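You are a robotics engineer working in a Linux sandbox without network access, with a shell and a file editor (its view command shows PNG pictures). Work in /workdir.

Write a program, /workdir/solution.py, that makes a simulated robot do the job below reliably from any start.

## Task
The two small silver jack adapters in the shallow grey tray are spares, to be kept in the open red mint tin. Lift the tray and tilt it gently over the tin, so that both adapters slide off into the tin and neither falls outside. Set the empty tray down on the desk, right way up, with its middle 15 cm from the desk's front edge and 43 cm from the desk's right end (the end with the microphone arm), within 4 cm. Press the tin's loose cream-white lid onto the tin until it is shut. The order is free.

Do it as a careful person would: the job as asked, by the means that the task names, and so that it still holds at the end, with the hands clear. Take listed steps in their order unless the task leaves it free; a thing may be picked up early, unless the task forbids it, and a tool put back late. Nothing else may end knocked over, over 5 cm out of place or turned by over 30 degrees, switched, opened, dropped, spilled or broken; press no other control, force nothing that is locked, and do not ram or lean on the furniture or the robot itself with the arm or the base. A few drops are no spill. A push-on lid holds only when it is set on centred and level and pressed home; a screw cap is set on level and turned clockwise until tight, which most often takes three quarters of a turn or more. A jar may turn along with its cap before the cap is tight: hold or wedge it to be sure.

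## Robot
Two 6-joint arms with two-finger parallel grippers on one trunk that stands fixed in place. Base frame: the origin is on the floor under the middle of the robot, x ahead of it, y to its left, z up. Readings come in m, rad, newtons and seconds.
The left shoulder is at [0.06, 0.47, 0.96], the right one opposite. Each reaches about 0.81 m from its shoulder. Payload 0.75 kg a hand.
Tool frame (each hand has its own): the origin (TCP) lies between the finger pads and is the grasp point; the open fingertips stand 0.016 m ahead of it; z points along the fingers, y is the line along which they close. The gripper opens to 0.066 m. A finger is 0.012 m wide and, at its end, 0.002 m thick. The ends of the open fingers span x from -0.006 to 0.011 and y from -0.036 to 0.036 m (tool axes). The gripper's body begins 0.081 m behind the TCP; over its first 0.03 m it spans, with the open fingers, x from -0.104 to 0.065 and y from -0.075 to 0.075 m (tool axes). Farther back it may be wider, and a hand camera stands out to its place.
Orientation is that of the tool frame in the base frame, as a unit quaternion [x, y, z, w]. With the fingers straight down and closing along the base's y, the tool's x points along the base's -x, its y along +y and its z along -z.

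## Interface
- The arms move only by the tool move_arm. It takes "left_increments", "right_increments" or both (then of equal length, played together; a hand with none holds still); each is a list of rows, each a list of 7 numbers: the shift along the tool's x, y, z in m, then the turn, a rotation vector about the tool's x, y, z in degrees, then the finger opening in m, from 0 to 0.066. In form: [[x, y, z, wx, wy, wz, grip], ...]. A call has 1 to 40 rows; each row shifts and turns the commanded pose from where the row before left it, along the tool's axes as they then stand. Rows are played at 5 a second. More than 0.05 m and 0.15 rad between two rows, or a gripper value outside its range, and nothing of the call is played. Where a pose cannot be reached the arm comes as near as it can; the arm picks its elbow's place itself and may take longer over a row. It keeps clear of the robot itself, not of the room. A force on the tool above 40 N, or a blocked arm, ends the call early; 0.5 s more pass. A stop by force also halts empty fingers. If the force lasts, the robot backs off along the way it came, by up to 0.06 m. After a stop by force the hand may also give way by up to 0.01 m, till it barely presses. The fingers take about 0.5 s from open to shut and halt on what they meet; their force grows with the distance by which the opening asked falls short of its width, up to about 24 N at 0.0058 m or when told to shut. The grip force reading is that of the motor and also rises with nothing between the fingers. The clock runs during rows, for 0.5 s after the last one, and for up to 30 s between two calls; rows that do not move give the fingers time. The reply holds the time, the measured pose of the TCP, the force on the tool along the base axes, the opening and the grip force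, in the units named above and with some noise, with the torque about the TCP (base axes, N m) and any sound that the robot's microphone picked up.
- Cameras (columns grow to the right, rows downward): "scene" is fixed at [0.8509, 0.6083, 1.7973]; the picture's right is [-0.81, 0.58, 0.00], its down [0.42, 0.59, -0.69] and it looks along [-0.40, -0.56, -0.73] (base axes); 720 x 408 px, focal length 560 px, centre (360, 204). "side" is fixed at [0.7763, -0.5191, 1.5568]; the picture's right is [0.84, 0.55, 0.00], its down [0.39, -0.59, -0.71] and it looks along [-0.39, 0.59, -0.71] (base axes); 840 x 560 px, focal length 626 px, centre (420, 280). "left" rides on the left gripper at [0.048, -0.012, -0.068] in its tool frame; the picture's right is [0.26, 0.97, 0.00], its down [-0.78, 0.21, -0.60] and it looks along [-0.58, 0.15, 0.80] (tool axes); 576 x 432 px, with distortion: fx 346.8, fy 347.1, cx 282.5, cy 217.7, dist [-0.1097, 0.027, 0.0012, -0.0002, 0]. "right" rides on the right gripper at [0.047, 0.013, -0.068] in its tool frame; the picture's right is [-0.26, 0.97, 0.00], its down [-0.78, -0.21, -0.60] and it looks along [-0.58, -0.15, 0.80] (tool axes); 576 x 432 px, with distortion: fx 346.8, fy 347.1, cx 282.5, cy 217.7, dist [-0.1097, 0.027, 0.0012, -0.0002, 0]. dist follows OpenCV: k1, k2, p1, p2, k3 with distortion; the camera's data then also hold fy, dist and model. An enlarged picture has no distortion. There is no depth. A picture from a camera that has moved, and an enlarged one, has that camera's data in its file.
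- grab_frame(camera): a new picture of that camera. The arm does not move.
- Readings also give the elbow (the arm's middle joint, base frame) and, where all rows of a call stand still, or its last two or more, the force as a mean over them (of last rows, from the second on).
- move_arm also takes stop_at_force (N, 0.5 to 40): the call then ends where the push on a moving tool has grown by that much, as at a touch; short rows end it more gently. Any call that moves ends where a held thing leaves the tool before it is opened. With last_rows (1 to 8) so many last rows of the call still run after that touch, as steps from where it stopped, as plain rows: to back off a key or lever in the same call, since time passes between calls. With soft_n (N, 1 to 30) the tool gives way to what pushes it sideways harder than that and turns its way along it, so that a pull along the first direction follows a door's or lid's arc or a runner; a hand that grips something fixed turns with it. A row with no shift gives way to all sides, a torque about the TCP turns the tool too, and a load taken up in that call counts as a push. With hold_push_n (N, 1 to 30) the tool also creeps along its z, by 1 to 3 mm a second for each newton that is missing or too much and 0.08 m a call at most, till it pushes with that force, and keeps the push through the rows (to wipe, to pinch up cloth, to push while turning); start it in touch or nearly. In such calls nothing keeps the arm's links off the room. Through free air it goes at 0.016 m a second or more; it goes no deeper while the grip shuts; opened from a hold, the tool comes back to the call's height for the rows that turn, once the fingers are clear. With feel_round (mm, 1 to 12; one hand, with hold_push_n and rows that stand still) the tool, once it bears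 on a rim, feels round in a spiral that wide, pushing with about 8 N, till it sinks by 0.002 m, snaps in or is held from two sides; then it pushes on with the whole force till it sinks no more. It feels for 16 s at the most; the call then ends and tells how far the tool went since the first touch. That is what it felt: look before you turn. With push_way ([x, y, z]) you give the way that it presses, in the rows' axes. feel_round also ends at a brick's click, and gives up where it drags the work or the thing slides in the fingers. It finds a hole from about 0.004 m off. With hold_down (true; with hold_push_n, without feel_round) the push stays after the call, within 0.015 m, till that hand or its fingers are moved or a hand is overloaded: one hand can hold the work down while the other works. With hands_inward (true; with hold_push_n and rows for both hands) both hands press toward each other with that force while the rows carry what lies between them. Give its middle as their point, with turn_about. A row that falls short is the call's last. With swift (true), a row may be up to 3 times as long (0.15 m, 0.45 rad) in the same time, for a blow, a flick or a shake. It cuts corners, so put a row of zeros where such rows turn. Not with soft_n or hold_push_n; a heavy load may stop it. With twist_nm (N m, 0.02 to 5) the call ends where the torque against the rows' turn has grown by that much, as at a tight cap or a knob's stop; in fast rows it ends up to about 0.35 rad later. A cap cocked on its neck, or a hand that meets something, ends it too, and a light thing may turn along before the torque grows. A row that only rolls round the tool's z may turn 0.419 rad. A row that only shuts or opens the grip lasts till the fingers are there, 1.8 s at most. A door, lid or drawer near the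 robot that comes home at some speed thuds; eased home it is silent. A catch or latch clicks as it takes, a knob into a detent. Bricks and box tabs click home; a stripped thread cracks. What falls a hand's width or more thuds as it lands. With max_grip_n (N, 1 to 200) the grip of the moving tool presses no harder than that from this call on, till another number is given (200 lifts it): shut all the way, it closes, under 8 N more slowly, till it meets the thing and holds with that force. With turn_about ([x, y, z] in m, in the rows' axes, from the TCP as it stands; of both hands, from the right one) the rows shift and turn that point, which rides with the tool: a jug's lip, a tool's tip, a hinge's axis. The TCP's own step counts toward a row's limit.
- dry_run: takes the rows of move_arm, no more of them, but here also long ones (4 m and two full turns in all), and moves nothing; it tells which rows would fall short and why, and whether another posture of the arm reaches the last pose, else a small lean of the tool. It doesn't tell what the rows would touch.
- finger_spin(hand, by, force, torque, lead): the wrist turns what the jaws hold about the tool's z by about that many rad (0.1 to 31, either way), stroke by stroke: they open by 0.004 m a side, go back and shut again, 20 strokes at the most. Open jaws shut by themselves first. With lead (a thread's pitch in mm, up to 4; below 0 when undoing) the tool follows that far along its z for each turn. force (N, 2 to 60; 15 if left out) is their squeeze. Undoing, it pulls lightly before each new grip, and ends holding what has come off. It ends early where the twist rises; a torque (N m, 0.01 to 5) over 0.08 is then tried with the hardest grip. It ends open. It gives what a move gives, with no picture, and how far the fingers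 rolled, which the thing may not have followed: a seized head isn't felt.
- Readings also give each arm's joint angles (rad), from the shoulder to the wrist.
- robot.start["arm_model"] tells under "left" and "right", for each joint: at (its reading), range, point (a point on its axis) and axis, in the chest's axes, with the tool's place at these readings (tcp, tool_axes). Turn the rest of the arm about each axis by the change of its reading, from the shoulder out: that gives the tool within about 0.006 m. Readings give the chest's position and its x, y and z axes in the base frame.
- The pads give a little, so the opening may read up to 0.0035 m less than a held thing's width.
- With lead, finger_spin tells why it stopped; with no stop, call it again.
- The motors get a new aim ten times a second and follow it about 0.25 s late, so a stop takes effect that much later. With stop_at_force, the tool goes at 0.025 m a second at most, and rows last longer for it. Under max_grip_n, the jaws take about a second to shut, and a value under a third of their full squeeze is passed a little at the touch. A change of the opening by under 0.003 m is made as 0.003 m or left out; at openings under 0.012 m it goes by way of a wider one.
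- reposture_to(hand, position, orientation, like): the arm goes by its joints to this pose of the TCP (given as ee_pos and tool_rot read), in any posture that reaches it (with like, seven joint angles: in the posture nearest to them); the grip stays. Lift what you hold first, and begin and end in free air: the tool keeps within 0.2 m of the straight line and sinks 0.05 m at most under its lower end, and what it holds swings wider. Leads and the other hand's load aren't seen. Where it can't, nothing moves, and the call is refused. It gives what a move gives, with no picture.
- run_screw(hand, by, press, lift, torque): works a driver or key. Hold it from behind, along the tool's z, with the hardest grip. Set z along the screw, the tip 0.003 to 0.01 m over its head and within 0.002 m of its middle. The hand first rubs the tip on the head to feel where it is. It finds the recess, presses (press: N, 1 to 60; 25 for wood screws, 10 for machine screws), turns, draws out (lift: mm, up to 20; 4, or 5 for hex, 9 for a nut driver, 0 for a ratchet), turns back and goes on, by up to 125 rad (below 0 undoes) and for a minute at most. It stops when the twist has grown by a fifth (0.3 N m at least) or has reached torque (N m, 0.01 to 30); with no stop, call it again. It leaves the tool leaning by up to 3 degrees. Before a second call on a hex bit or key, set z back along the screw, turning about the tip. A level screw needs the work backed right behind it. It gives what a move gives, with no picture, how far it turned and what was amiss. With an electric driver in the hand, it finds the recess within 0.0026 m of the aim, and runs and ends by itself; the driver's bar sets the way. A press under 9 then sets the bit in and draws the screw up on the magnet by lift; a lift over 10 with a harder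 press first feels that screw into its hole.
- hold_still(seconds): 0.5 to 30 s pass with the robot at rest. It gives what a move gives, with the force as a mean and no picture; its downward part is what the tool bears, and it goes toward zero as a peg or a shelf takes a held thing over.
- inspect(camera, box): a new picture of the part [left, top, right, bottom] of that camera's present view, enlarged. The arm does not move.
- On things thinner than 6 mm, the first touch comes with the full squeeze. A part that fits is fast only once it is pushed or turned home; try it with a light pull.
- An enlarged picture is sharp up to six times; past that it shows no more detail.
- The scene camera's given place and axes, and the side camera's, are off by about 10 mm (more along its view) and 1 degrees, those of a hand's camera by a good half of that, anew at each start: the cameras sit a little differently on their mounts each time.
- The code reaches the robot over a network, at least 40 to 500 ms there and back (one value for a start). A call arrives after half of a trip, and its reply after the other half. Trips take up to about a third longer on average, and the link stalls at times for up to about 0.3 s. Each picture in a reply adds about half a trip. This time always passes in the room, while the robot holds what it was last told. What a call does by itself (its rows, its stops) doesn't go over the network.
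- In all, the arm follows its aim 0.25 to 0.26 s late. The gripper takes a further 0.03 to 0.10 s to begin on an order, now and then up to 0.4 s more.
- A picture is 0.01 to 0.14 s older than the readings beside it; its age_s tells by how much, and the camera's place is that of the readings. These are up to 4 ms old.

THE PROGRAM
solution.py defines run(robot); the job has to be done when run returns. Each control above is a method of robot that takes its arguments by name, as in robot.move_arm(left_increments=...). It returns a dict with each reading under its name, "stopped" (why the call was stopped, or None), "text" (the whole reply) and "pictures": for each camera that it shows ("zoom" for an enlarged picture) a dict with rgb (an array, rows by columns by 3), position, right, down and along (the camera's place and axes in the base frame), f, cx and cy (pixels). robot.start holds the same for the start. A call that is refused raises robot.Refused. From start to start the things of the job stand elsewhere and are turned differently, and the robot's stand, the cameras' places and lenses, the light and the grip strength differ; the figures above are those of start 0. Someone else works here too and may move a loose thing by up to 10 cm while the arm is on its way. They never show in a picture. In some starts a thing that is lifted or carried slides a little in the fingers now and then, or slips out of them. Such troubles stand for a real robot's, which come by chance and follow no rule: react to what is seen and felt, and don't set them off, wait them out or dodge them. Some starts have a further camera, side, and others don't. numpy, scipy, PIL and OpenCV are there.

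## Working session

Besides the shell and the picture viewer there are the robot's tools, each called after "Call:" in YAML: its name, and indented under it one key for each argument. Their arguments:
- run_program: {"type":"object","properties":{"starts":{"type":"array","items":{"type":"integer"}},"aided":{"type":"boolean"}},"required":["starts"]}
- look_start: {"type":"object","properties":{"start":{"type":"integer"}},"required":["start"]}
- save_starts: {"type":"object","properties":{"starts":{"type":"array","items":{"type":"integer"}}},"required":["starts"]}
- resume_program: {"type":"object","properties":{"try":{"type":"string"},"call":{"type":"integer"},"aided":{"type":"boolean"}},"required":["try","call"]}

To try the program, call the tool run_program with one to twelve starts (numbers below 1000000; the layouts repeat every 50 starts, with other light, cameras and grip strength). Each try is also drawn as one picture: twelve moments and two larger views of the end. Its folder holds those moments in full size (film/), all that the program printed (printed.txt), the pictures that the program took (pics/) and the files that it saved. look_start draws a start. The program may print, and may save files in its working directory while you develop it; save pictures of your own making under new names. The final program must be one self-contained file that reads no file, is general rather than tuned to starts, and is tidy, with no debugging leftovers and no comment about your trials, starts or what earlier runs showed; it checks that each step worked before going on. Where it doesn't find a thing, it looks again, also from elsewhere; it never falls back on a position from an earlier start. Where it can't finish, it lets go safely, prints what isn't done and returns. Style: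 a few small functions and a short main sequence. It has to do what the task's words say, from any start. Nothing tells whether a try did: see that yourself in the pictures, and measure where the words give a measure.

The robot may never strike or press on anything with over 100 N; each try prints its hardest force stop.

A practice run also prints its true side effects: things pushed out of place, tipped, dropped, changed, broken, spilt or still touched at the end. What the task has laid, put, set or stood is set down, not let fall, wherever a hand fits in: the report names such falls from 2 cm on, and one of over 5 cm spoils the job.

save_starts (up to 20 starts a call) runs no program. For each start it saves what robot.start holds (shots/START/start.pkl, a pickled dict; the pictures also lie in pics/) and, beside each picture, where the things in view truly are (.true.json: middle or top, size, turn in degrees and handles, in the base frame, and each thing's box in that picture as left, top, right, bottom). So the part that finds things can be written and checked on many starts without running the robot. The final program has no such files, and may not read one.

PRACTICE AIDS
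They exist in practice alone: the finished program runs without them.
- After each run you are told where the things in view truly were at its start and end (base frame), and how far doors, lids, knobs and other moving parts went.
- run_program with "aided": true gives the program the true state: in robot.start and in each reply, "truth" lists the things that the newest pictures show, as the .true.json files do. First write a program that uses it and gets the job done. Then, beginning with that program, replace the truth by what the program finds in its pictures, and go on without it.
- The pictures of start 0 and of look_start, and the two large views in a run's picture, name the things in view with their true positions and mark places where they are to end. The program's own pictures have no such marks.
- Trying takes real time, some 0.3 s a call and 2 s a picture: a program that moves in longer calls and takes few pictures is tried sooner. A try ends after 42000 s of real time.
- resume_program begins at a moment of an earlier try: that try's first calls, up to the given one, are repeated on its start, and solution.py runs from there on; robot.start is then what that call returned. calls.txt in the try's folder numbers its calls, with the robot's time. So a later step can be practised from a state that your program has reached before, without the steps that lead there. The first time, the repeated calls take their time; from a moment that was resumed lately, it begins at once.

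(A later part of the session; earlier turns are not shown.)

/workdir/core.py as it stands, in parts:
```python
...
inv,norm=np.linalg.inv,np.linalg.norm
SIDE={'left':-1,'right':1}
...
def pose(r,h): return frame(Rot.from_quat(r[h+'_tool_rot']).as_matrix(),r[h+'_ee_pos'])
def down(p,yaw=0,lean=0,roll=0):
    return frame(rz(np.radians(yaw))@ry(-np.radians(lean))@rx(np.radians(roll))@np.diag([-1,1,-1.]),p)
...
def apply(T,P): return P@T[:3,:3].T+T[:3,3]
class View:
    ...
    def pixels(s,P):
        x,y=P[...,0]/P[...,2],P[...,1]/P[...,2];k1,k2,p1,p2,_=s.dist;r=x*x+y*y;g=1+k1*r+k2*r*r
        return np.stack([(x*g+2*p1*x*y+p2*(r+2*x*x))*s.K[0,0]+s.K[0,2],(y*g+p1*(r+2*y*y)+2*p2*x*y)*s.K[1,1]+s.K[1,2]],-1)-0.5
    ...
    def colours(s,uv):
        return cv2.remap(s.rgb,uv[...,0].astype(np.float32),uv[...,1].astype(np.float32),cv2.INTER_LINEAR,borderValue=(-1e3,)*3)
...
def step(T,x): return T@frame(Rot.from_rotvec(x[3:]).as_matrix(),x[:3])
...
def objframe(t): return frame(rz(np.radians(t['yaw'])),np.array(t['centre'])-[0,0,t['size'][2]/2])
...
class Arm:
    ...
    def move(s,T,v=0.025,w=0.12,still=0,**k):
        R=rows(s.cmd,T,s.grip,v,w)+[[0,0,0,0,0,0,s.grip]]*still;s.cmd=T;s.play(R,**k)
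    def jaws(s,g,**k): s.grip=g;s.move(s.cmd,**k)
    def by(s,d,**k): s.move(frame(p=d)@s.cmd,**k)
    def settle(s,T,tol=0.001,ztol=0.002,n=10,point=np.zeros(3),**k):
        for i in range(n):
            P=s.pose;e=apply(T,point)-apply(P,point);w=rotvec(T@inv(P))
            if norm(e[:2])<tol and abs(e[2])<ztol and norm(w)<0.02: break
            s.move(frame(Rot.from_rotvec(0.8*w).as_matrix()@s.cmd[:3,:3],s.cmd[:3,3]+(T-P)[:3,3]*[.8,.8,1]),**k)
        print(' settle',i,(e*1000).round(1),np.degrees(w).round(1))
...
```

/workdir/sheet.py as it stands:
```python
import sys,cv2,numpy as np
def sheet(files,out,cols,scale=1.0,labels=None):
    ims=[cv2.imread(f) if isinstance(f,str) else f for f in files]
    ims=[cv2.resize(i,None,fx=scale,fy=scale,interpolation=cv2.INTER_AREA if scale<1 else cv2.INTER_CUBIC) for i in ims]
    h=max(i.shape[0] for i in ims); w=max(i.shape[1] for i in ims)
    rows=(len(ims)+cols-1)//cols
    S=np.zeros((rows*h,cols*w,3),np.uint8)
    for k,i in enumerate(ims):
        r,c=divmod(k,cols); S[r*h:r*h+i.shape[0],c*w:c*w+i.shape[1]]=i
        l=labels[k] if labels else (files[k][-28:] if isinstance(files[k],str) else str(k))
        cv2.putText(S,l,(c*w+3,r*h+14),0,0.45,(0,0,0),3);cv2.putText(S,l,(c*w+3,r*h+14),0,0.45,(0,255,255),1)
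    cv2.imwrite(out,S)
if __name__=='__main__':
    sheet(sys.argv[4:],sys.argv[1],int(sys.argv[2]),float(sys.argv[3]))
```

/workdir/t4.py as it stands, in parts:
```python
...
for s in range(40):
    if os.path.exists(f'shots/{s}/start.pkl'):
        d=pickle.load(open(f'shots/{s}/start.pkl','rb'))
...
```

View /workdir/v/a.png

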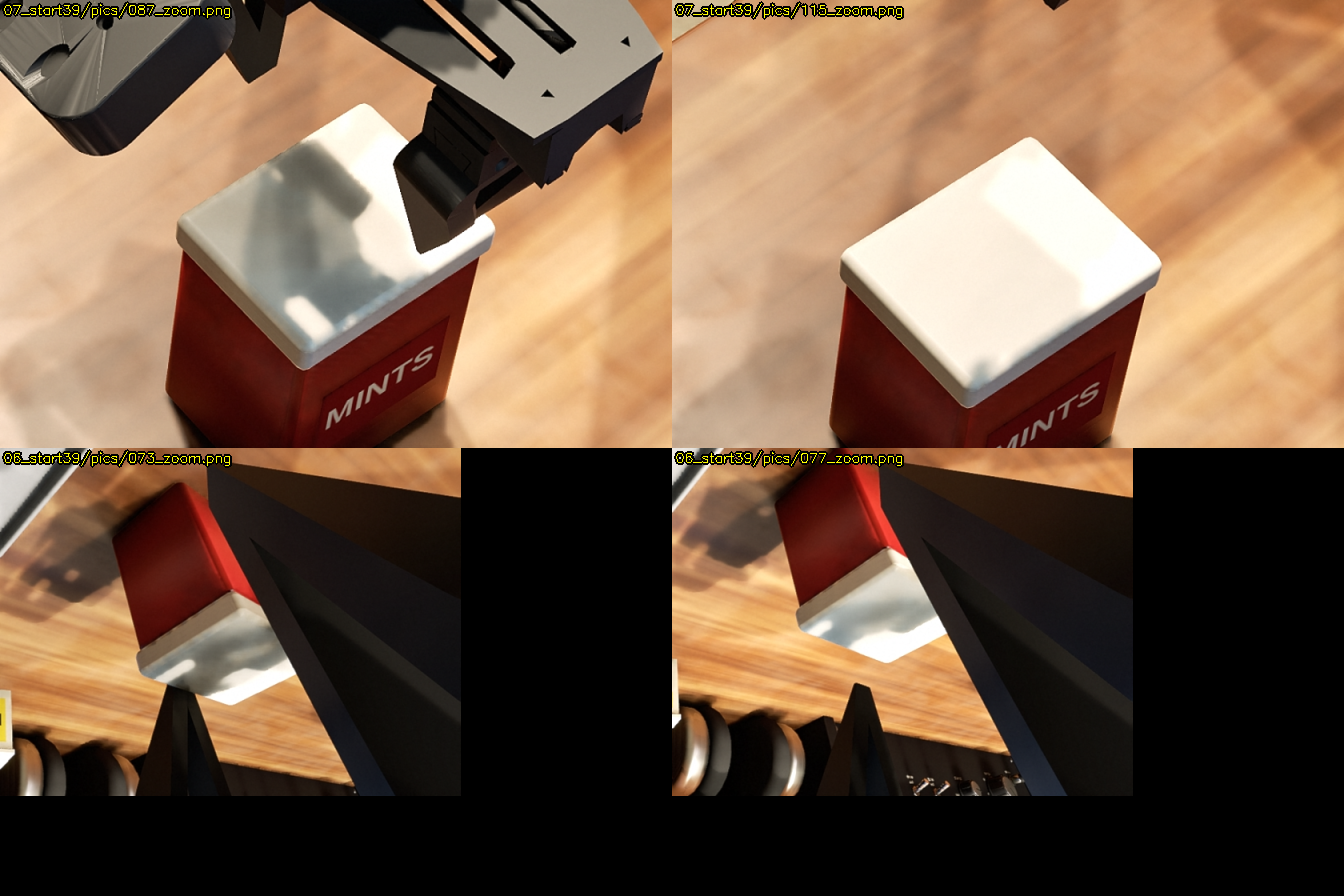

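```bash
cd /workdir; cat > dev.py <<'E'
def tr(robot,names=('mint tin','mint tin lid')):
    t=robot.grab_frame(camera='scene')['truth']
    print('TRUTH',[(x['name'][-4:],x['centre'],x['yaw'],x['tilt']) for x in t if x['name'] in names]);return {'truth':t}
def zoomat(robot,cam,p,half=0.06):
    v=View(robot.grab_frame(camera=cam)['pictures'][cam]);P=apply(inv(v.T),np.array(p));c=v.pixels(P);m=max(half*v.K[0,0]/P[2],35)
    robot.inspect(camera=cam,box=[int(x) for x in(c[0]-m*1.5,c[1]-m,c[0]+m*1.5,c[1]+m)])
def resume(robot):
    r=robot.hold_still(seconds=0.5);r['pictures']={h:robot.grab_frame(camera=h)['pictures'][h] for h in SIDE}
    class W: start=r;move_arm=robot.move_arm;grab_frame=robot.grab_frame;inspect=robot.inspect
    return Arm(W,'left'),Arm(W,'right')
def extra(r): return [l for l in r['text'].split('\n') if not l.startswith(('time','left','right','chest','stops so'))]
E
cat > exp3.py <<'E'
def run(robot):
    L,R=resume(robot)
    R.by([-0.06,-0.08,0]);L.r=R.r;L.cmd=L.pose
    L.settle(down([0.392,0.029,0.8865],-93,0),ztol=0.001);L.jaws(0.04,still=1);print(L.width,L.force);tr(robot)
    L.by([0,0,0.03]);tr(robot);print(extra(L.r))
    L.move(down([0.36,0.1,1.0],-90,0));L.move(down([0.4,0.05,1.05],-50,110),still=2);tr(robot)
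    zoomat(robot,'side',L.pose[:3,3]);zoomat(robot,'scene',L.pose[:3,3])
E
cat core.py dev.py exp3.py > solution.py
```

```text
(no output)
```

Call:
resume_program:
  try: "006_start39"
  call: 69
  aided: true

```text
start 39: the program ran to its end; ended at 76 s after 25 calls; force stops 1, the hardest at 40 N; side effects: red tin tipped; red tin was pushed out of place; red tin/cap is still touched; picture: runs/008_start39/film.png
truly, at the start (base frame, m): badge blank tray middle [0.4, -0.13, 0.807], turned -90.0 degrees; mint tin middle [0.392, 0.032, 0.835], turned 87.0 degrees; jack adapter middle [0.4, -0.146, 0.809], turned -90.0 degrees; jack adapter middle [0.409, -0.121, 0.809], turned -90.0 degrees; studio desk top [0.42, 0.04, 0.8], turned -90.0 degrees; microphone boom middle [0.422, -0.286, 1.223], turned to 45.0 degrees (shut -5.0, open 45.0); mint tin lid middle [0.4, 0.15, 0.806], turned -90.0 degrees; gate pedal footswitch middle [0.566, -0.142, 0.847], slid to -0.0 (shut 0.0, open 0.004); headphones middle [0.421, 0.394, 0.842], turned -70.0 degrees; preamp power switch middle [0.632, -0.24, 0.911], turned to 38.0 degrees (shut 0.0, open 38.0); chorus pedal footswitch middle [0.596, -0.067, 0.847], slid to -0.0 (shut 0.0, open 0.004); pick box lid middle [0.62, 0.015, 0.849], turned -78.0 degrees
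truly, at the end (base frame, m): badge blank tray middle [0.4, -0.13, 0.807], turned -90.0 degrees; mint tin middle [0.413, 0.017, 1.049], turned 38.0 degrees; jack adapter middle [0.4, -0.146, 0.809], turned -90.0 degrees; jack adapter middle [0.409, -0.121, 0.809], turned -90.0 degrees; studio desk top [0.42, 0.04, 0.8], turned -90.0 degrees; mint tin lid middle [0.391, 0.052, 1.049], turned -142.0 degrees; gate pedal footswitch middle [0.566, -0.142, 0.847], slid to -0.0 (shut 0.0, open 0.004); pick box lid middle [0.62, 0.015, 0.849], turned -78.0 degrees; chorus pedal footswitch middle [0.596, -0.067, 0.847], slid to -0.0 (shut 0.0, open 0.004); gate pedal middle [0.6, -0.145, 0.82], turned -95.0 degrees; pick box middle [0.62, 0.015, 0.823], turned -78.0 degrees; microphone boom middle [0.422, -0.286, 1.223], turned to 45.0 degrees (shut -5.0, open 45.0); gate pedal depth knob middle [0.633, -0.163, 0.848], turned to 108.0 degrees (shut 0.0, open 270.0); chorus pedal middle [0.63, -0.065, 0.82], turned -86.0 degrees; chorus pedal level knob middle [0.663, -0.048, 0.848], turned to 108.0 degrees (shut 0.0, open 270.0); chorus pedal depth knob middle [0.665, -0.078, 0.848], turned to 108.0 degrees (shut 0.0, open 270.0)
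truly, parts that move: microphone boom turns from -5 (shut) to 45 (open) degrees: 45 at the start, 45 to 45 on the way, 45 at the end; gate pedal footswitch slides from 0 (shut) to 4 (open) mm: -0 at the start, -0 to -0 on the way, -0 at the end; preamp power switch turns from 0 (shut) to 38 (open) degrees: 38 at the start, 38 to 38 on the way, 38 at the end; chorus pedal footswitch slides from 0 (shut) to 4 (open) mm: -0 at the start, -0 to -0 on the way, -0 at the end; gate pedal depth knob turns from 0 (shut) to 270 (open) degrees: 108 at the start, 108 to 108 on the way, 108 at the end; chorus pedal level knob turns from 0 (shut) to 270 (open) degrees: 108 at the start, 108 to 108 on the way, 108 at the end; chorus pedal depth knob turns from 0 (shut) to 270 (open) degrees: 108 at the start, 108 to 108 on the way, 108 at the end
 settle 9 [-1.   1.9 -2. ] [0.4 0.2 0.2]
0.052 [-0.4 -0.2 -0.3]
TRUTH [(' tin', [0.391, 0.029, 0.835], 87.0, 0), (' lid', [0.391, 0.029, 0.877], -93.0, 0)]
TRUTH [(' tin', [0.389, 0.033, 0.852], 87.0, 1), (' lid', [0.389, 0.032, 0.893], -93.0, 1)]
[]
TRUTH [(' tin', [0.413, 0.017, 1.049], 39.0, 89), (' lid', [0.391, 0.052, 1.049], -141.0, 89)]
```

```bash
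cd /workdir; python3 sheet.py v/a.png 2 0.8 runs/008_start39/pics/*zoom.png
```

```text
(no output)
```

View /workdir/v/a.png

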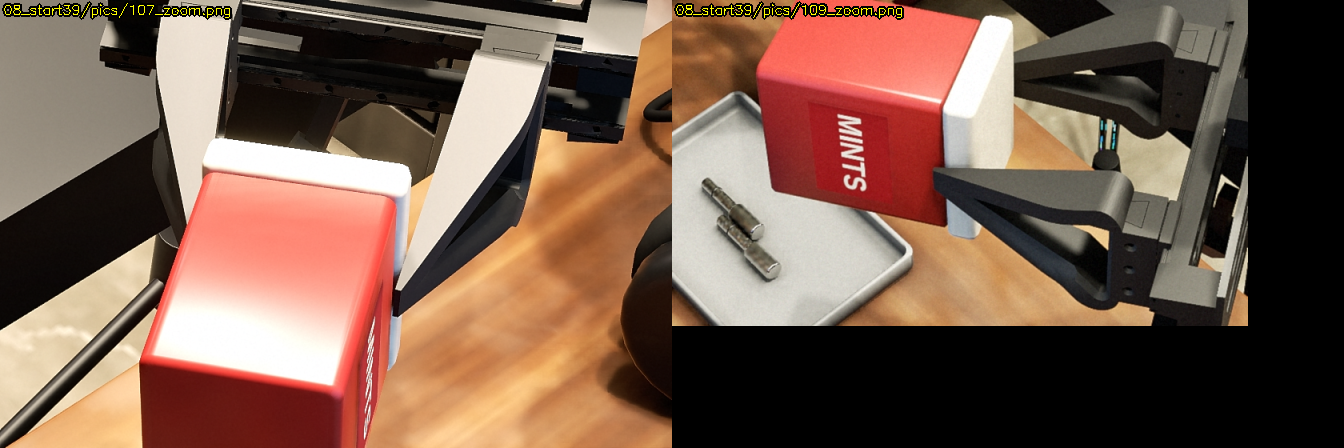

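```bash
cd /workdir; cat > t5.py <<'E'
from core import *
import os,json
from sheet import sheet
from scipy.optimize import least_squares
# mean orthophoto in desk-relative coordinates, cameras corrected with the true boxes
def corr(v,things):
    def res(x):
        T=inv(step(v.T,x));out=[]
        for t in things:
            if t['name'] in('badge blank tray','mint tin','mint tin lid','jack adapter') and 'box' in t:
                s=np.array(t['size']);c=np.array([[a,b,d] for a in(-.5,.5) for b in(-.5,.5) for d in(0,1)])*s
                uv=v.pixels(apply(T@objframe(t),c))+.5;b=np.array(t['box'])
                out+=list((uv.min(0)+uv.max(0))/2-(b[:2]+b[2:])/2)
        return np.r_[np.array(out)/0.5,x/([.008]*3+[.012]*3)]
    v.T=step(v.T,least_squares(res,np.zeros(6),loss='soft_l1').x)
X,Y=np.meshgrid(np.arange(0.5,-0.45,-0.002),np.arange(0.85,-0.9,-0.002),indexing='ij');ims=[]
for z,rel in((0.8,1),(0.96,1),(0.833,0)):
    S=[]
    for s in range(0,40):
        if not os.path.exists(f'shots/{s}/start.pkl'): continue
        d=pickle.load(open(f'shots/{s}/start.pkl','rb'))
        for c in('scene','side'):
            th=json.load(open(f'shots/{s}/pics/000_{c}.true.json'))['things'];dk=[t for t in th if t['name']=='studio desk']
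            if not dk or (s+len(c))%2: continue
            v=View(d['pictures'][c]);corr(v,th);o=dk[0]['top'] if rel else [0.3,0]
            P=apply(inv(v.T),np.stack([X+o[0],Y+o[1],0*X+z],-1));C=v.colours(v.pixels(P));C[C<0]=np.nan;S.append(C.astype(np.float16))
    im=np.nan_to_num(np.nanmedian(np.array(S),0)).astype(np.uint8)[:,:,::-1].copy()
    for x in np.arange(-0.4,0.5,0.1): r=int(round((0.5-x)/0.002));im[r,::6]=(0,255,0);cv2.putText(im,'%.1f'%(x+(0 if rel else .3)),(0,r),0,.4,(0,255,0))
    for y in np.arange(-0.8,0.85,0.1): r=int(round((0.85-y)/0.002));im[::6,r]=(0,255,0);cv2.putText(im,'%.1f'%y,(r,470),0,.4,(0,255,0))
    ims.append(im)
sheet(ims,'v/a.png',1,1,['z=.8','z=.96','z=.833 abs'])
E
python3 -W ignore t5.py
```

```text
(no output)
```

View /workdir/v/a.png

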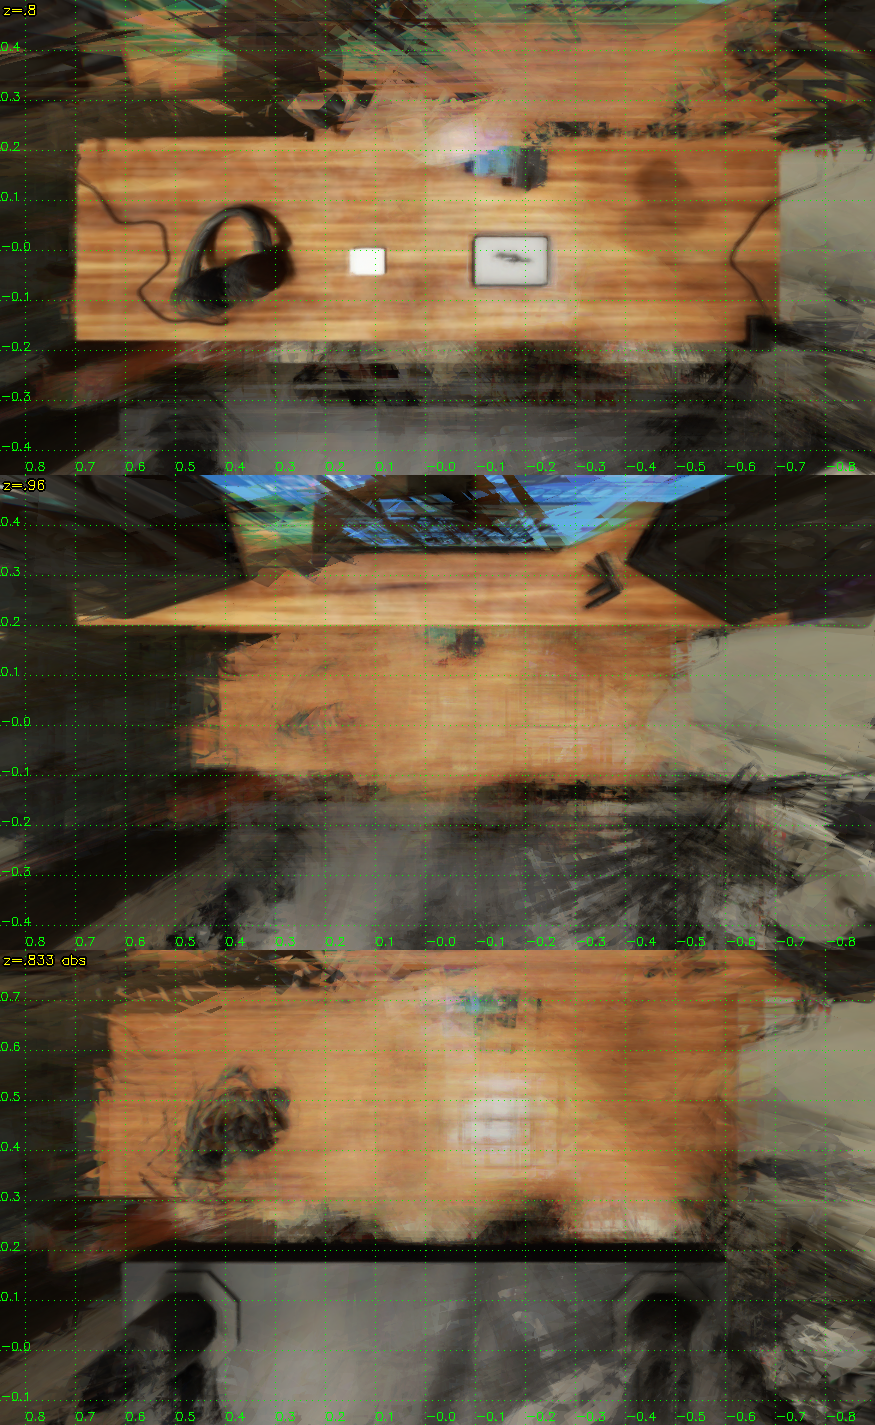

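```bash
cd /workdir; ls -la; wc -l *.py; cat kin.py; cat vis.py
```

```text
total 264
drwxr-xr-x  7 agent agent   4096 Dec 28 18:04 .
drwxr-xr-x 22 root  root    4096 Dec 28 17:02 ..
-rw-r--r--  1 agent agent 135795 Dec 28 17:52 cal.pkl
-rw-r--r--  1 agent agent  10985 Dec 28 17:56 core.py
-rw-r--r--  1 agent agent    857 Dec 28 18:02 dev.py
-rw-r--r--  1 agent agent   1650 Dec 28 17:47 exp1.py
-rw-r--r--  1 agent agent    612 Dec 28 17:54 exp2.py
-rw-r--r--  1 agent agent    414 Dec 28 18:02 exp3.py
-rw-r--r--  1 agent agent   2423 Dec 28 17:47 kin.py
-rw-r--r--  1 agent agent    709 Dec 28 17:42 kin0.py
drwxr-xr-x  2 agent agent   4096 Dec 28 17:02 pics
-rw-r--r--  1 agent agent   4385 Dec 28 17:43 poursim.py
drwxr-xr-x 11 agent agent   4096 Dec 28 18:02 runs
-rw-r--r--  1 agent agent    992 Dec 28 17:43 scan.py
-rw-r--r--  1 agent agent    831 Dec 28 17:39 sheet.py
drwxr-xr-x 41 agent agent   4096 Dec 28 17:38 shots
-rw-r--r--  1 agent agent    356 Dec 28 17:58 showlog.py
-rw-r--r--  1 agent agent  12256 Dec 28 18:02 solution.py
drwxr-xr-x  3 agent agent   4096 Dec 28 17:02 start0
-rw-r--r--  1 agent agent    262 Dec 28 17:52 t1.py
-rw-r--r--  1 agent agent   1186 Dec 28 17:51 t2.py
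-rw-r--r--  1 agent agent   1698 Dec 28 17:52 t3.py
-rw-r--r--  1 agent agent   2944 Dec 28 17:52 t4.py
-rw-r--r--  1 agent agent   1930 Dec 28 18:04 t5.py
-rw-r--r--  1 agent agent   1024 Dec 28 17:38 tab.py
drwxr-xr-x  2 agent agent   4096 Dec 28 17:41 v
-rw-r--r--  1 agent agent   4340 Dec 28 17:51 vis.py
  164 core.py
   11 dev.py
   30 exp1.py
   10 exp2.py
    7 exp3.py
   41 kin.py
   15 kin0.py
   60 poursim.py
   15 scan.py
   14 sheet.py
    5 showlog.py
  182 solution.py
    7 t1.py
   22 t2.py
   26 t3.py
   52 t4.py
   31 t5.py
   15 tab.py
   64 vis.py
  771 total
import numpy as np, pickle, time
from scipy.spatial.transform import Rotation as Rot
np.set_printoptions(precision=4,suppress=True,linewidth=200)
SIDE={'left':-1,'right':1}
LO=np.array([-3.054,-1.815,0.035,-3.054,-1.833,-3.054]);HI=np.array([3.054,1.222,3.107,3.054,2.199,3.054])
def rx(a): c,s=np.cos(a),np.sin(a);return np.array([[1,0,0],[0,c,-s],[0,s,c]])
def ry(a): c,s=np.cos(a),np.sin(a);return np.array([[c,0,s],[0,1,0],[-s,0,c]])
def rz(a): c,s=np.cos(a),np.sin(a);return np.array([[c,-s,0],[s,c,0],[0,0,1]])
def frame(R=np.eye(3),p=(0,0,0)):
    T=np.eye(4);T[:3,:3]=R;T[:3,3]=p;return T
def shoulder(h): return np.array([0.06,-0.47*SIDE[h],0.96])
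def fk(h,q,full=False):
    s=SIDE[h];R1=rz(s*q[0]);R2=R1@ry(q[1]);e=shoulder(h)+R2@[0.0596,0,0.3];R3=R2@ry(q[2]);w=e+R3@[0,0,0.3]
    R=R3@rz(s*q[3])@ry(q[4])@rz(s*q[5]);T=frame(R,w+0.2*R[:,2])
    return (T,e,w) if full else T
def ik(h,T,near=None):
    s=SIDE[h];w=T[:3,3]-0.2*T[:3,2]-shoulder(h);D=np.linalg.norm(w);a=np.hypot(0.0596,0.3);b=np.arctan2(0.0596,0.3)
    c=(D*D-a*a-0.09)/(0.6*a)
    if abs(c)>1: return None
    el=np.arccos(c);az=np.arctan2(w[1],w[0])
    q2=np.arctan2(np.hypot(w[0],w[1]),w[2])-np.arctan2(0.3*np.sin(el),a+0.3*c)-b;q3=el+b
    M=(rz(az)@ry(q2+q3)).T@T[:3,:3];out=[]
    for g in(1,-1):
        q=np.array([s*az,q2,q3,s*np.arctan2(g*M[1,2],g*M[0,2]),g*np.arccos(np.clip(M[2,2],-1,1)),s*np.arctan2(g*M[2,1],-g*M[2,0])])
        if (q>LO).all() and (q<HI).all(): out.append(q)
    if not out: return None
    if near is None: near=np.array([0.8,0.3,1.2,0,1.2,0.8])
    return min(out,key=lambda q:np.abs(q-near).sum())
def joints(r,h): return np.delete(r[h+'_joint angles'],2)
def pose(r,h): return frame(Rot.from_quat(r[h+'_tool_rot']).as_matrix(),r[h+'_ee_pos'])
def down(p,yaw=0,lean=0,roll=0):
    return frame(rz(np.radians(yaw))@ry(-np.radians(lean))@rx(np.radians(roll))@np.diag([-1,1,-1.]),p)
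def rows(A,B,g,v=0.025,w=0.12):
    rv=Rot.from_matrix(A[:3,:3].T@B[:3,:3]).as_rotvec()
    n=int(max(1,np.ceil(max(np.linalg.norm(B[:3,3]-A[:3,3])/v,np.linalg.norm(rv)/w))))
    out=[];R=A[:3,:3]
    for i in range(n):
        out.append([*(R.T@(B[:3,3]-A[:3,3])/n),*np.degrees(rv/n),g]);R=R@Rot.from_rotvec(rv/n).as_matrix()
    return [[float(x) for x in r] for r in out]
def campose(p): return frame(np.array([p['right'],p['down'],p['along']]).T,p['position'])
def thing(r,n): return [t for t in r['truth'] if t['name']==n][0]
from kin import *
import cv2
from scipy.ndimage import map_coordinates, gaussian_filter1d
inv=np.linalg.inv
def apply(T,P): return P@T[:3,:3].T+T[:3,3]
class View:
    def __init__(s,pic):
        s.rgb=cv2.GaussianBlur(pic['rgb'].astype(np.float32),(0,0),0.7);s.T=campose(pic)
        s.T[:3,:3]=Rot.from_matrix(s.T[:3,:3]).as_matrix()
        s.K=np.array([[pic['f'],0,pic['cx']],[0,pic.get('fy',pic['f']),pic['cy']],[0,0,1.]]);s.dist=np.array(pic.get('dist',np.zeros(5)),float)
    def pixels(s,P):
        x,y=P[...,0]/P[...,2],P[...,1]/P[...,2];k1,k2,p1,p2,_=s.dist;r=x*x+y*y;g=1+k1*r+k2*r*r
        return np.stack([(x*g+2*p1*x*y+p2*(r+2*x*x))*s.K[0,0]+s.K[0,2],(y*g+p1*(r+2*y*y)+2*p2*x*y)*s.K[1,1]+s.K[1,2]],-1)-0.5
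    def rays(s,uv):
        n=cv2.undistortPoints(np.asarray(uv,float).reshape(-1,1,2)+0.5,s.K,s.dist)[:,0];return np.c_[n,np.ones(len(n))]
    def colours(s,uv):
        return cv2.remap(s.rgb,uv[...,0].astype(np.float32),uv[...,1].astype(np.float32),cv2.INTER_LINEAR,borderValue=(-1e3,)*3)
def ring(L,W,r,z):
    a=np.radians(np.concatenate([np.linspace(0,90,4)+90*k for k in range(4)]))
    c=np.repeat([[1,1],[-1,1],[-1,-1],[1,-1]],4,0)*[L/2-r,W/2-r]
    return np.c_[c+r*np.c_[np.cos(a),np.sin(a)],np.full(16,z)]
def red(c): R,G,B=np.moveaxis(c,-1,0);return (R-1.6*G+0.6*np.minimum(B,G))/(R+25)
def pale(c): R,G,B=np.moveaxis(c,-1,0);return (B+2)/(R+25)
def blue(c): return np.log(np.maximum(c[...,2],0)+40)
MODELS=dict(
 tin=dict(pts=np.r_[ring(.065,.05,.003,0),ring(.065,.05,.003,.07)],f=red),
 tray=dict(pts=ring(.1496,.0996,.005,.0137),f=blue),
 lid=dict(pts=ring(.068,.053,.003,.012),f=blue))
def outline(v,pts,T,step=3):
    P=apply(T,pts);h=cv2.convexHull((P[:,:2]/P[:,2:]).astype(np.float32),returnPoints=False)[:,0]
    A,B=pts[h],pts[np.roll(h,-1)];uv=v.pixels(P);n=np.round(np.minimum(np.linalg.norm(uv[h]-uv[np.roll(h,-1)],axis=1)/step,60)).astype(int)
    t=np.concatenate([(np.arange(k)+.5)/max(k,1) for k in n])[:,None];A,B=np.repeat(A,n,0),np.repeat(B,n,0)
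    X=A+t*(B-A);d=v.pixels(apply(T,X+0.01*(B-A)))-v.pixels(apply(T,X));d/=np.linalg.norm(d,axis=1,keepdims=True)
    return X,np.c_[d[:,1],-d[:,0]]
def edges(v,f,uv,N,reach):
    s=np.arange(-reach-3,reach+3.1,0.5);C=v.colours(uv[:,None]+s[:,None]*N[:,None]);F=f(C)
    G=-gaussian_filter1d(F,1.5,axis=1,order=1,mode='nearest')*2;k=6+np.argmax(G[:,6:-6]*(1-0.4*(s[6:-6]/reach)**2),axis=1);i=np.arange(len(k))
    a,b,c=G[i,k-1],G[i,k],G[i,k+1];d=s[k]+0.5*np.clip(0.5*(a-c)/np.minimum(a-2*b+c,-1e-9),-1,1)
    ok=(C.min((1,2))>-1)&(b>0.025)&(C[i,k+6].max(1)>50)
    return d,ok*np.clip(b/0.07,0,1)
def step(T,x): return T@frame(Rot.from_rotvec(x[3:]).as_matrix(),x[:3])
def fit(v,name,T,reaches=(12,8,5,3,3),sig=(0.03,0.15),pts=None):
    m=MODELS[name];pts=m['pts'] if pts is None else pts;T0=T;x=np.zeros(6);prior=np.diag(np.repeat(1/np.array(sig)**2,3))
    for reach in reaches:
        X,N=outline(v,pts,step(T0,x));uv=v.pixels(apply(step(T0,x),X));d,w0=edges(v,m['f'],uv,N,reach);E=uv+d[:,None]*N
        res=lambda x:((v.pixels(apply(step(T0,x),X))-E)*N).sum(1)
        for _ in range(5):
            r=res(x);J=np.array([(res(x+1e-5*e)-r)/1e-5 for e in np.eye(6)]).T
            w=w0/(1+(r/(0.25*reach))**2)**2/(0.5*reach)**2
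            H=J.T@(J*w[:,None])+prior;x=x-np.linalg.solve(H,J.T@(w*r)+prior@x)
    r=res(x);good=(np.abs(r)<1.2)&(w0>0)
    return step(T0,x),dict(support=good.mean(),rms=np.sqrt(np.mean(r[good]**2)) if good.any() else 9,E=E,good=good,w=w0,H=H)
def objframe(t): return frame(rz(np.radians(t['yaw'])),np.array(t['centre'])-[0,0,t['size'][2]/2])
def draw(v,items,scale=2,crop=True):
    im=cv2.resize(np.clip(v.rgb,0,255).astype(np.uint8)[:,:,::-1],None,fx=scale,fy=scale,interpolation=cv2.INTER_CUBIC);allp=[]
    for name,T,info in items:
        X,N=outline(v,MODELS[name]['pts'],T,4);uv=v.pixels(apply(T,X));allp.append(uv)
        for p in uv: cv2.circle(im,tuple(np.round((p+.5)*scale-.5).astype(int)),0,(255,0,0),1)
        if info:
            for p,g,w in zip(info['E'],info['good'],info['w']):
                if w>0: cv2.circle(im,tuple(np.round((p+.5)*scale-.5).astype(int)),1 if not g else 0,(0,200,0) if g else (255,0,255),1)
    if crop and allp:
        a=np.concatenate(allp)*scale;x0,y0=np.maximum(a.min(0)-25,0).astype(int);x1,y1=(a.max(0)+25).astype(int);im=im[y0:y1,x0:x1]
    return im
```

```bash
cd /workdir; sed -n '/FINGER/,$p' core.py | head -260; cat dev.py; cat showlog.py; cat sheet.py
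```

```text
FINGER=np.array([[.0107,.0093,-.0011],[.0062,.0019,.0189],[.0062,-.0001,.0189],[-.0034,-.0001,.0189],[-.0108,.0019,-.0011]])
def finger_outline(w):
    X,D=[],[]
    for s in(1,-1):
        P=(FINGER+[0,w/2,0])*[1,s,1]
        for a,n in((0,14),(2,8),(3,14)):
            X.append(np.linspace(P[a],P[a+1],n+4)[2:-2]);D.append(np.tile(s*(P[a]-P[a+1]),(n,1)))
    return np.concatenate(X),np.concatenate(D)
def normals(v,T,X,D):
    uv=v.pixels(apply(T,X));d=v.pixels(apply(T,X+0.01*D))-uv;d/=norm(d,axis=1,keepdims=True);return uv,np.c_[d[:,1],-d[:,0]]
def fit_fingers(v,T,w):
    X,D=finger_outline(w);g=np.arange(-.015,.0151,.0015)
    uv,N=normals(v,T,X,D);S=np.array([(a,b,c) for a in g for b in g for c in np.arange(-.02,.021,.004)])
    U=v.pixels(apply(T,X)+S[:,None]);sc=(dark(v.colours(U-4*N))-dark(v.colours(U+4*N))).clip(-1,1).mean(1)
    x=np.r_[S[np.argmax(sc)],0,0,0];prior=np.diag(1/np.array([.005,.005,.008,.006,.006,.008])**2)
    at=lambda x:frame(Rot.from_rotvec(x[3:]).as_matrix(),x[:3])@T
    for reach in(8,5,3,2):
        uv,N=normals(v,at(x),X,D);d,w0=edges(v,dark,uv,N,reach);E=uv+d[:,None]*N
        res=lambda x:((v.pixels(apply(at(x),X))-E)*N).sum(1)
        for _ in range(5):
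            r=res(x);J=np.array([(res(x+1e-5*e)-r)/1e-5 for e in np.eye(6)]).T;w=w0/(1+(r/(0.25*reach))**2)**2/(0.5*reach)**2
            x=x-np.linalg.solve(J.T@(J*w[:,None])+prior,J.T@(w*r)+prior@x)
    return at(x),np.mean((np.abs(res(x))<1)&(w0>0)),x
def rotvec(R): return Rot.from_matrix(R[:3,:3]).as_rotvec()
def show(T): return 'mm %s deg %s'%((T[:3,3]*1000).round(1),Rot.from_matrix(T[:3,:3]).as_euler('xyz',degrees=True).round(1))
LOG=[]
class Arm:
    def __init__(s,robot,h):
        s.robot,s.h,s.r=robot,h,robot.start;s.cmd=s.pose;s.grip=s.r[h+'_width'];s.view=View(s.r['pictures'][h]);s.mount=inv(s.pose)@s.view.T;s.mount0=s.mount
    pose=property(lambda s:pose(s.r,s.h));width=property(lambda s:s.r[s.h+'_width']);force=property(lambda s:np.array(s.r[s.h+'_contact_force']))
    def play(s,R,**k):
        s.r=s.robot.move_arm(**{s.h+'_increments':R},**k)
        if s.r['stopped']: print('STOP',s.h,s.r['stopped']);s.cmd=s.pose
    def move(s,T,v=0.025,w=0.12,still=0,**k):
        R=rows(s.cmd,T,s.grip,v,w)+[[0,0,0,0,0,0,s.grip]]*still;s.cmd=T;s.play(R,**k)
    def jaws(s,g,**k): s.grip=g;s.move(s.cmd,**k)
    def by(s,d,**k): s.move(frame(p=d)@s.cmd,**k)
    def settle(s,T,tol=0.001,ztol=0.002,n=10,point=np.zeros(3),**k):
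        for i in range(n):
            P=s.pose;e=apply(T,point)-apply(P,point);w=rotvec(T@inv(P))
            if norm(e[:2])<tol and abs(e[2])<ztol and norm(w)<0.02: break
            s.move(frame(Rot.from_rotvec(0.8*w).as_matrix()@s.cmd[:3,:3],s.cmd[:3,3]+(T-P)[:3,3]*[.8,.8,1]),**k)
        print(' settle',i,(e*1000).round(1),np.degrees(w).round(1))
    def shot(s,box=None):
        z=s.robot.grab_frame(camera=s.h) if box is None else s.robot.inspect(camera=s.h,box=box)
        s.truth=z.get('truth');pic=list(z['pictures'].values())[0];v=View(pic);v.T=v.T@inv(s.mount0)@s.mount;v.pic=pic;return v
    def calibrate(s):
        v=s.shot();T,q,x=fit_fingers(v,inv(s.mount0),s.width);s.mount=inv(T);print('calib',s.h,q,x*1000)
    def zoom(s,pts,margin=0.012):
        P=apply(inv(s.pose@s.mount),pts);uv=s.view.pixels(P);m=margin*347/P[:,2].mean();c=(uv.max(0)+uv.min(0))/2
        half=np.array([4,3])*min(max(((uv.max(0)-uv.min(0))/2+m)/[4,3]),72);c=np.clip(c,half,[576,432]-half)
        return s.shot([int(x) for x in np.r_[c-half,c+half]])
    def look(s,name,G,v=None,margin=0.012):
        v=v or s.zoom(apply(G,MODELS[name]['pts']),margin);T0=inv(v.T)@G;k=margin*v.K[0,0]/T0[2,3];best=None
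        for d in[(0,0),(1,0),(-1,0),(0,1),(0,-1)]:
            T,info=fit(v,name,frame(p=(d[0]*margin*.7,d[1]*margin*.7,0))@T0,reaches=(max(k*.7,12),12,8,5,3,3))
            if best is None or info['support']>best[1]['support']: best=T,info
        LOG.append(dict(h=s.h,name=name,pic=v.pic,T=best[0],info=best[1],cam=v.T,pose=s.pose,truth=s.truth))
        print('look',s.h,name,'sup %.2f rms %.2f'%(best[1]['support'],best[1]['rms']),show(v.T@best[0]));return v.T@best[0]
def flat(T): return frame(rz(np.arctan2(T[1,0],T[0,0])),T[:3,3])
def tr(robot,names=('mint tin','mint tin lid')):
    t=robot.grab_frame(camera='scene')['truth']
    print('TRUTH',[(x['name'][-4:],x['centre'],x['yaw'],x['tilt']) for x in t if x['name'] in names]);return {'truth':t}
def zoomat(robot,cam,p,half=0.06):
    v=View(robot.grab_frame(camera=cam)['pictures'][cam]);P=apply(inv(v.T),np.array(p));c=v.pixels(P);m=max(half*v.K[0,0]/P[2],35)
    robot.inspect(camera=cam,box=[int(x) for x in(c[0]-m*1.5,c[1]-m,c[0]+m*1.5,c[1]+m)])
def resume(robot):
    r=robot.hold_still(seconds=0.5);r['pictures']={h:robot.grab_frame(camera=h)['pictures'][h] for h in SIDE}
    class W: start=r;move_arm=robot.move_arm;grab_frame=robot.grab_frame;inspect=robot.inspect
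    return Arm(W,'left'),Arm(W,'right')
def extra(r): return [l for l in r['text'].split('\n') if not l.startswith(('time','left','right','chest','stops so'))]
from core import *
from sheet import sheet
import sys,glob
d=sorted(glob.glob('runs/*'+sys.argv[1]))[-1];L=pickle.load(open(d+'/log.pkl','rb'));idx=[int(i) for i in sys.argv[2:]] or range(len(L))
sheet([draw(View(L[i]['pic']),[(L[i]['name'],L[i]['T'],L[i]['info'])],1,False) for i in idx],'v/a.png',4,0.75,[f"{i} {L[i]['h']} {L[i]['name']}" for i in idx])
import sys,cv2,numpy as np
def sheet(files,out,cols,scale=1.0,labels=None):
    ims=[cv2.imread(f) if isinstance(f,str) else f for f in files]
    ims=[cv2.resize(i,None,fx=scale,fy=scale,interpolation=cv2.INTER_AREA if scale<1 else cv2.INTER_CUBIC) for i in ims]
    h=max(i.shape[0] for i in ims); w=max(i.shape[1] for i in ims)
    rows=(len(ims)+cols-1)//cols
    S=np.zeros((rows*h,cols*w,3),np.uint8)
    for k,i in enumerate(ims):
        r,c=divmod(k,cols); S[r*h:r*h+i.shape[0],c*w:c*w+i.shape[1]]=i
        l=labels[k] if labels else (files[k][-28:] if isinstance(files[k],str) else str(k))
        cv2.putText(S,l,(c*w+3,r*h+14),0,0.45,(0,0,0),3);cv2.putText(S,l,(c*w+3,r*h+14),0,0.45,(0,255,255),1)
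    cv2.imwrite(out,S)
if __name__=='__main__':
    sheet(sys.argv[4:],sys.argv[1],int(sys.argv[2]),float(sys.argv[3]))
```

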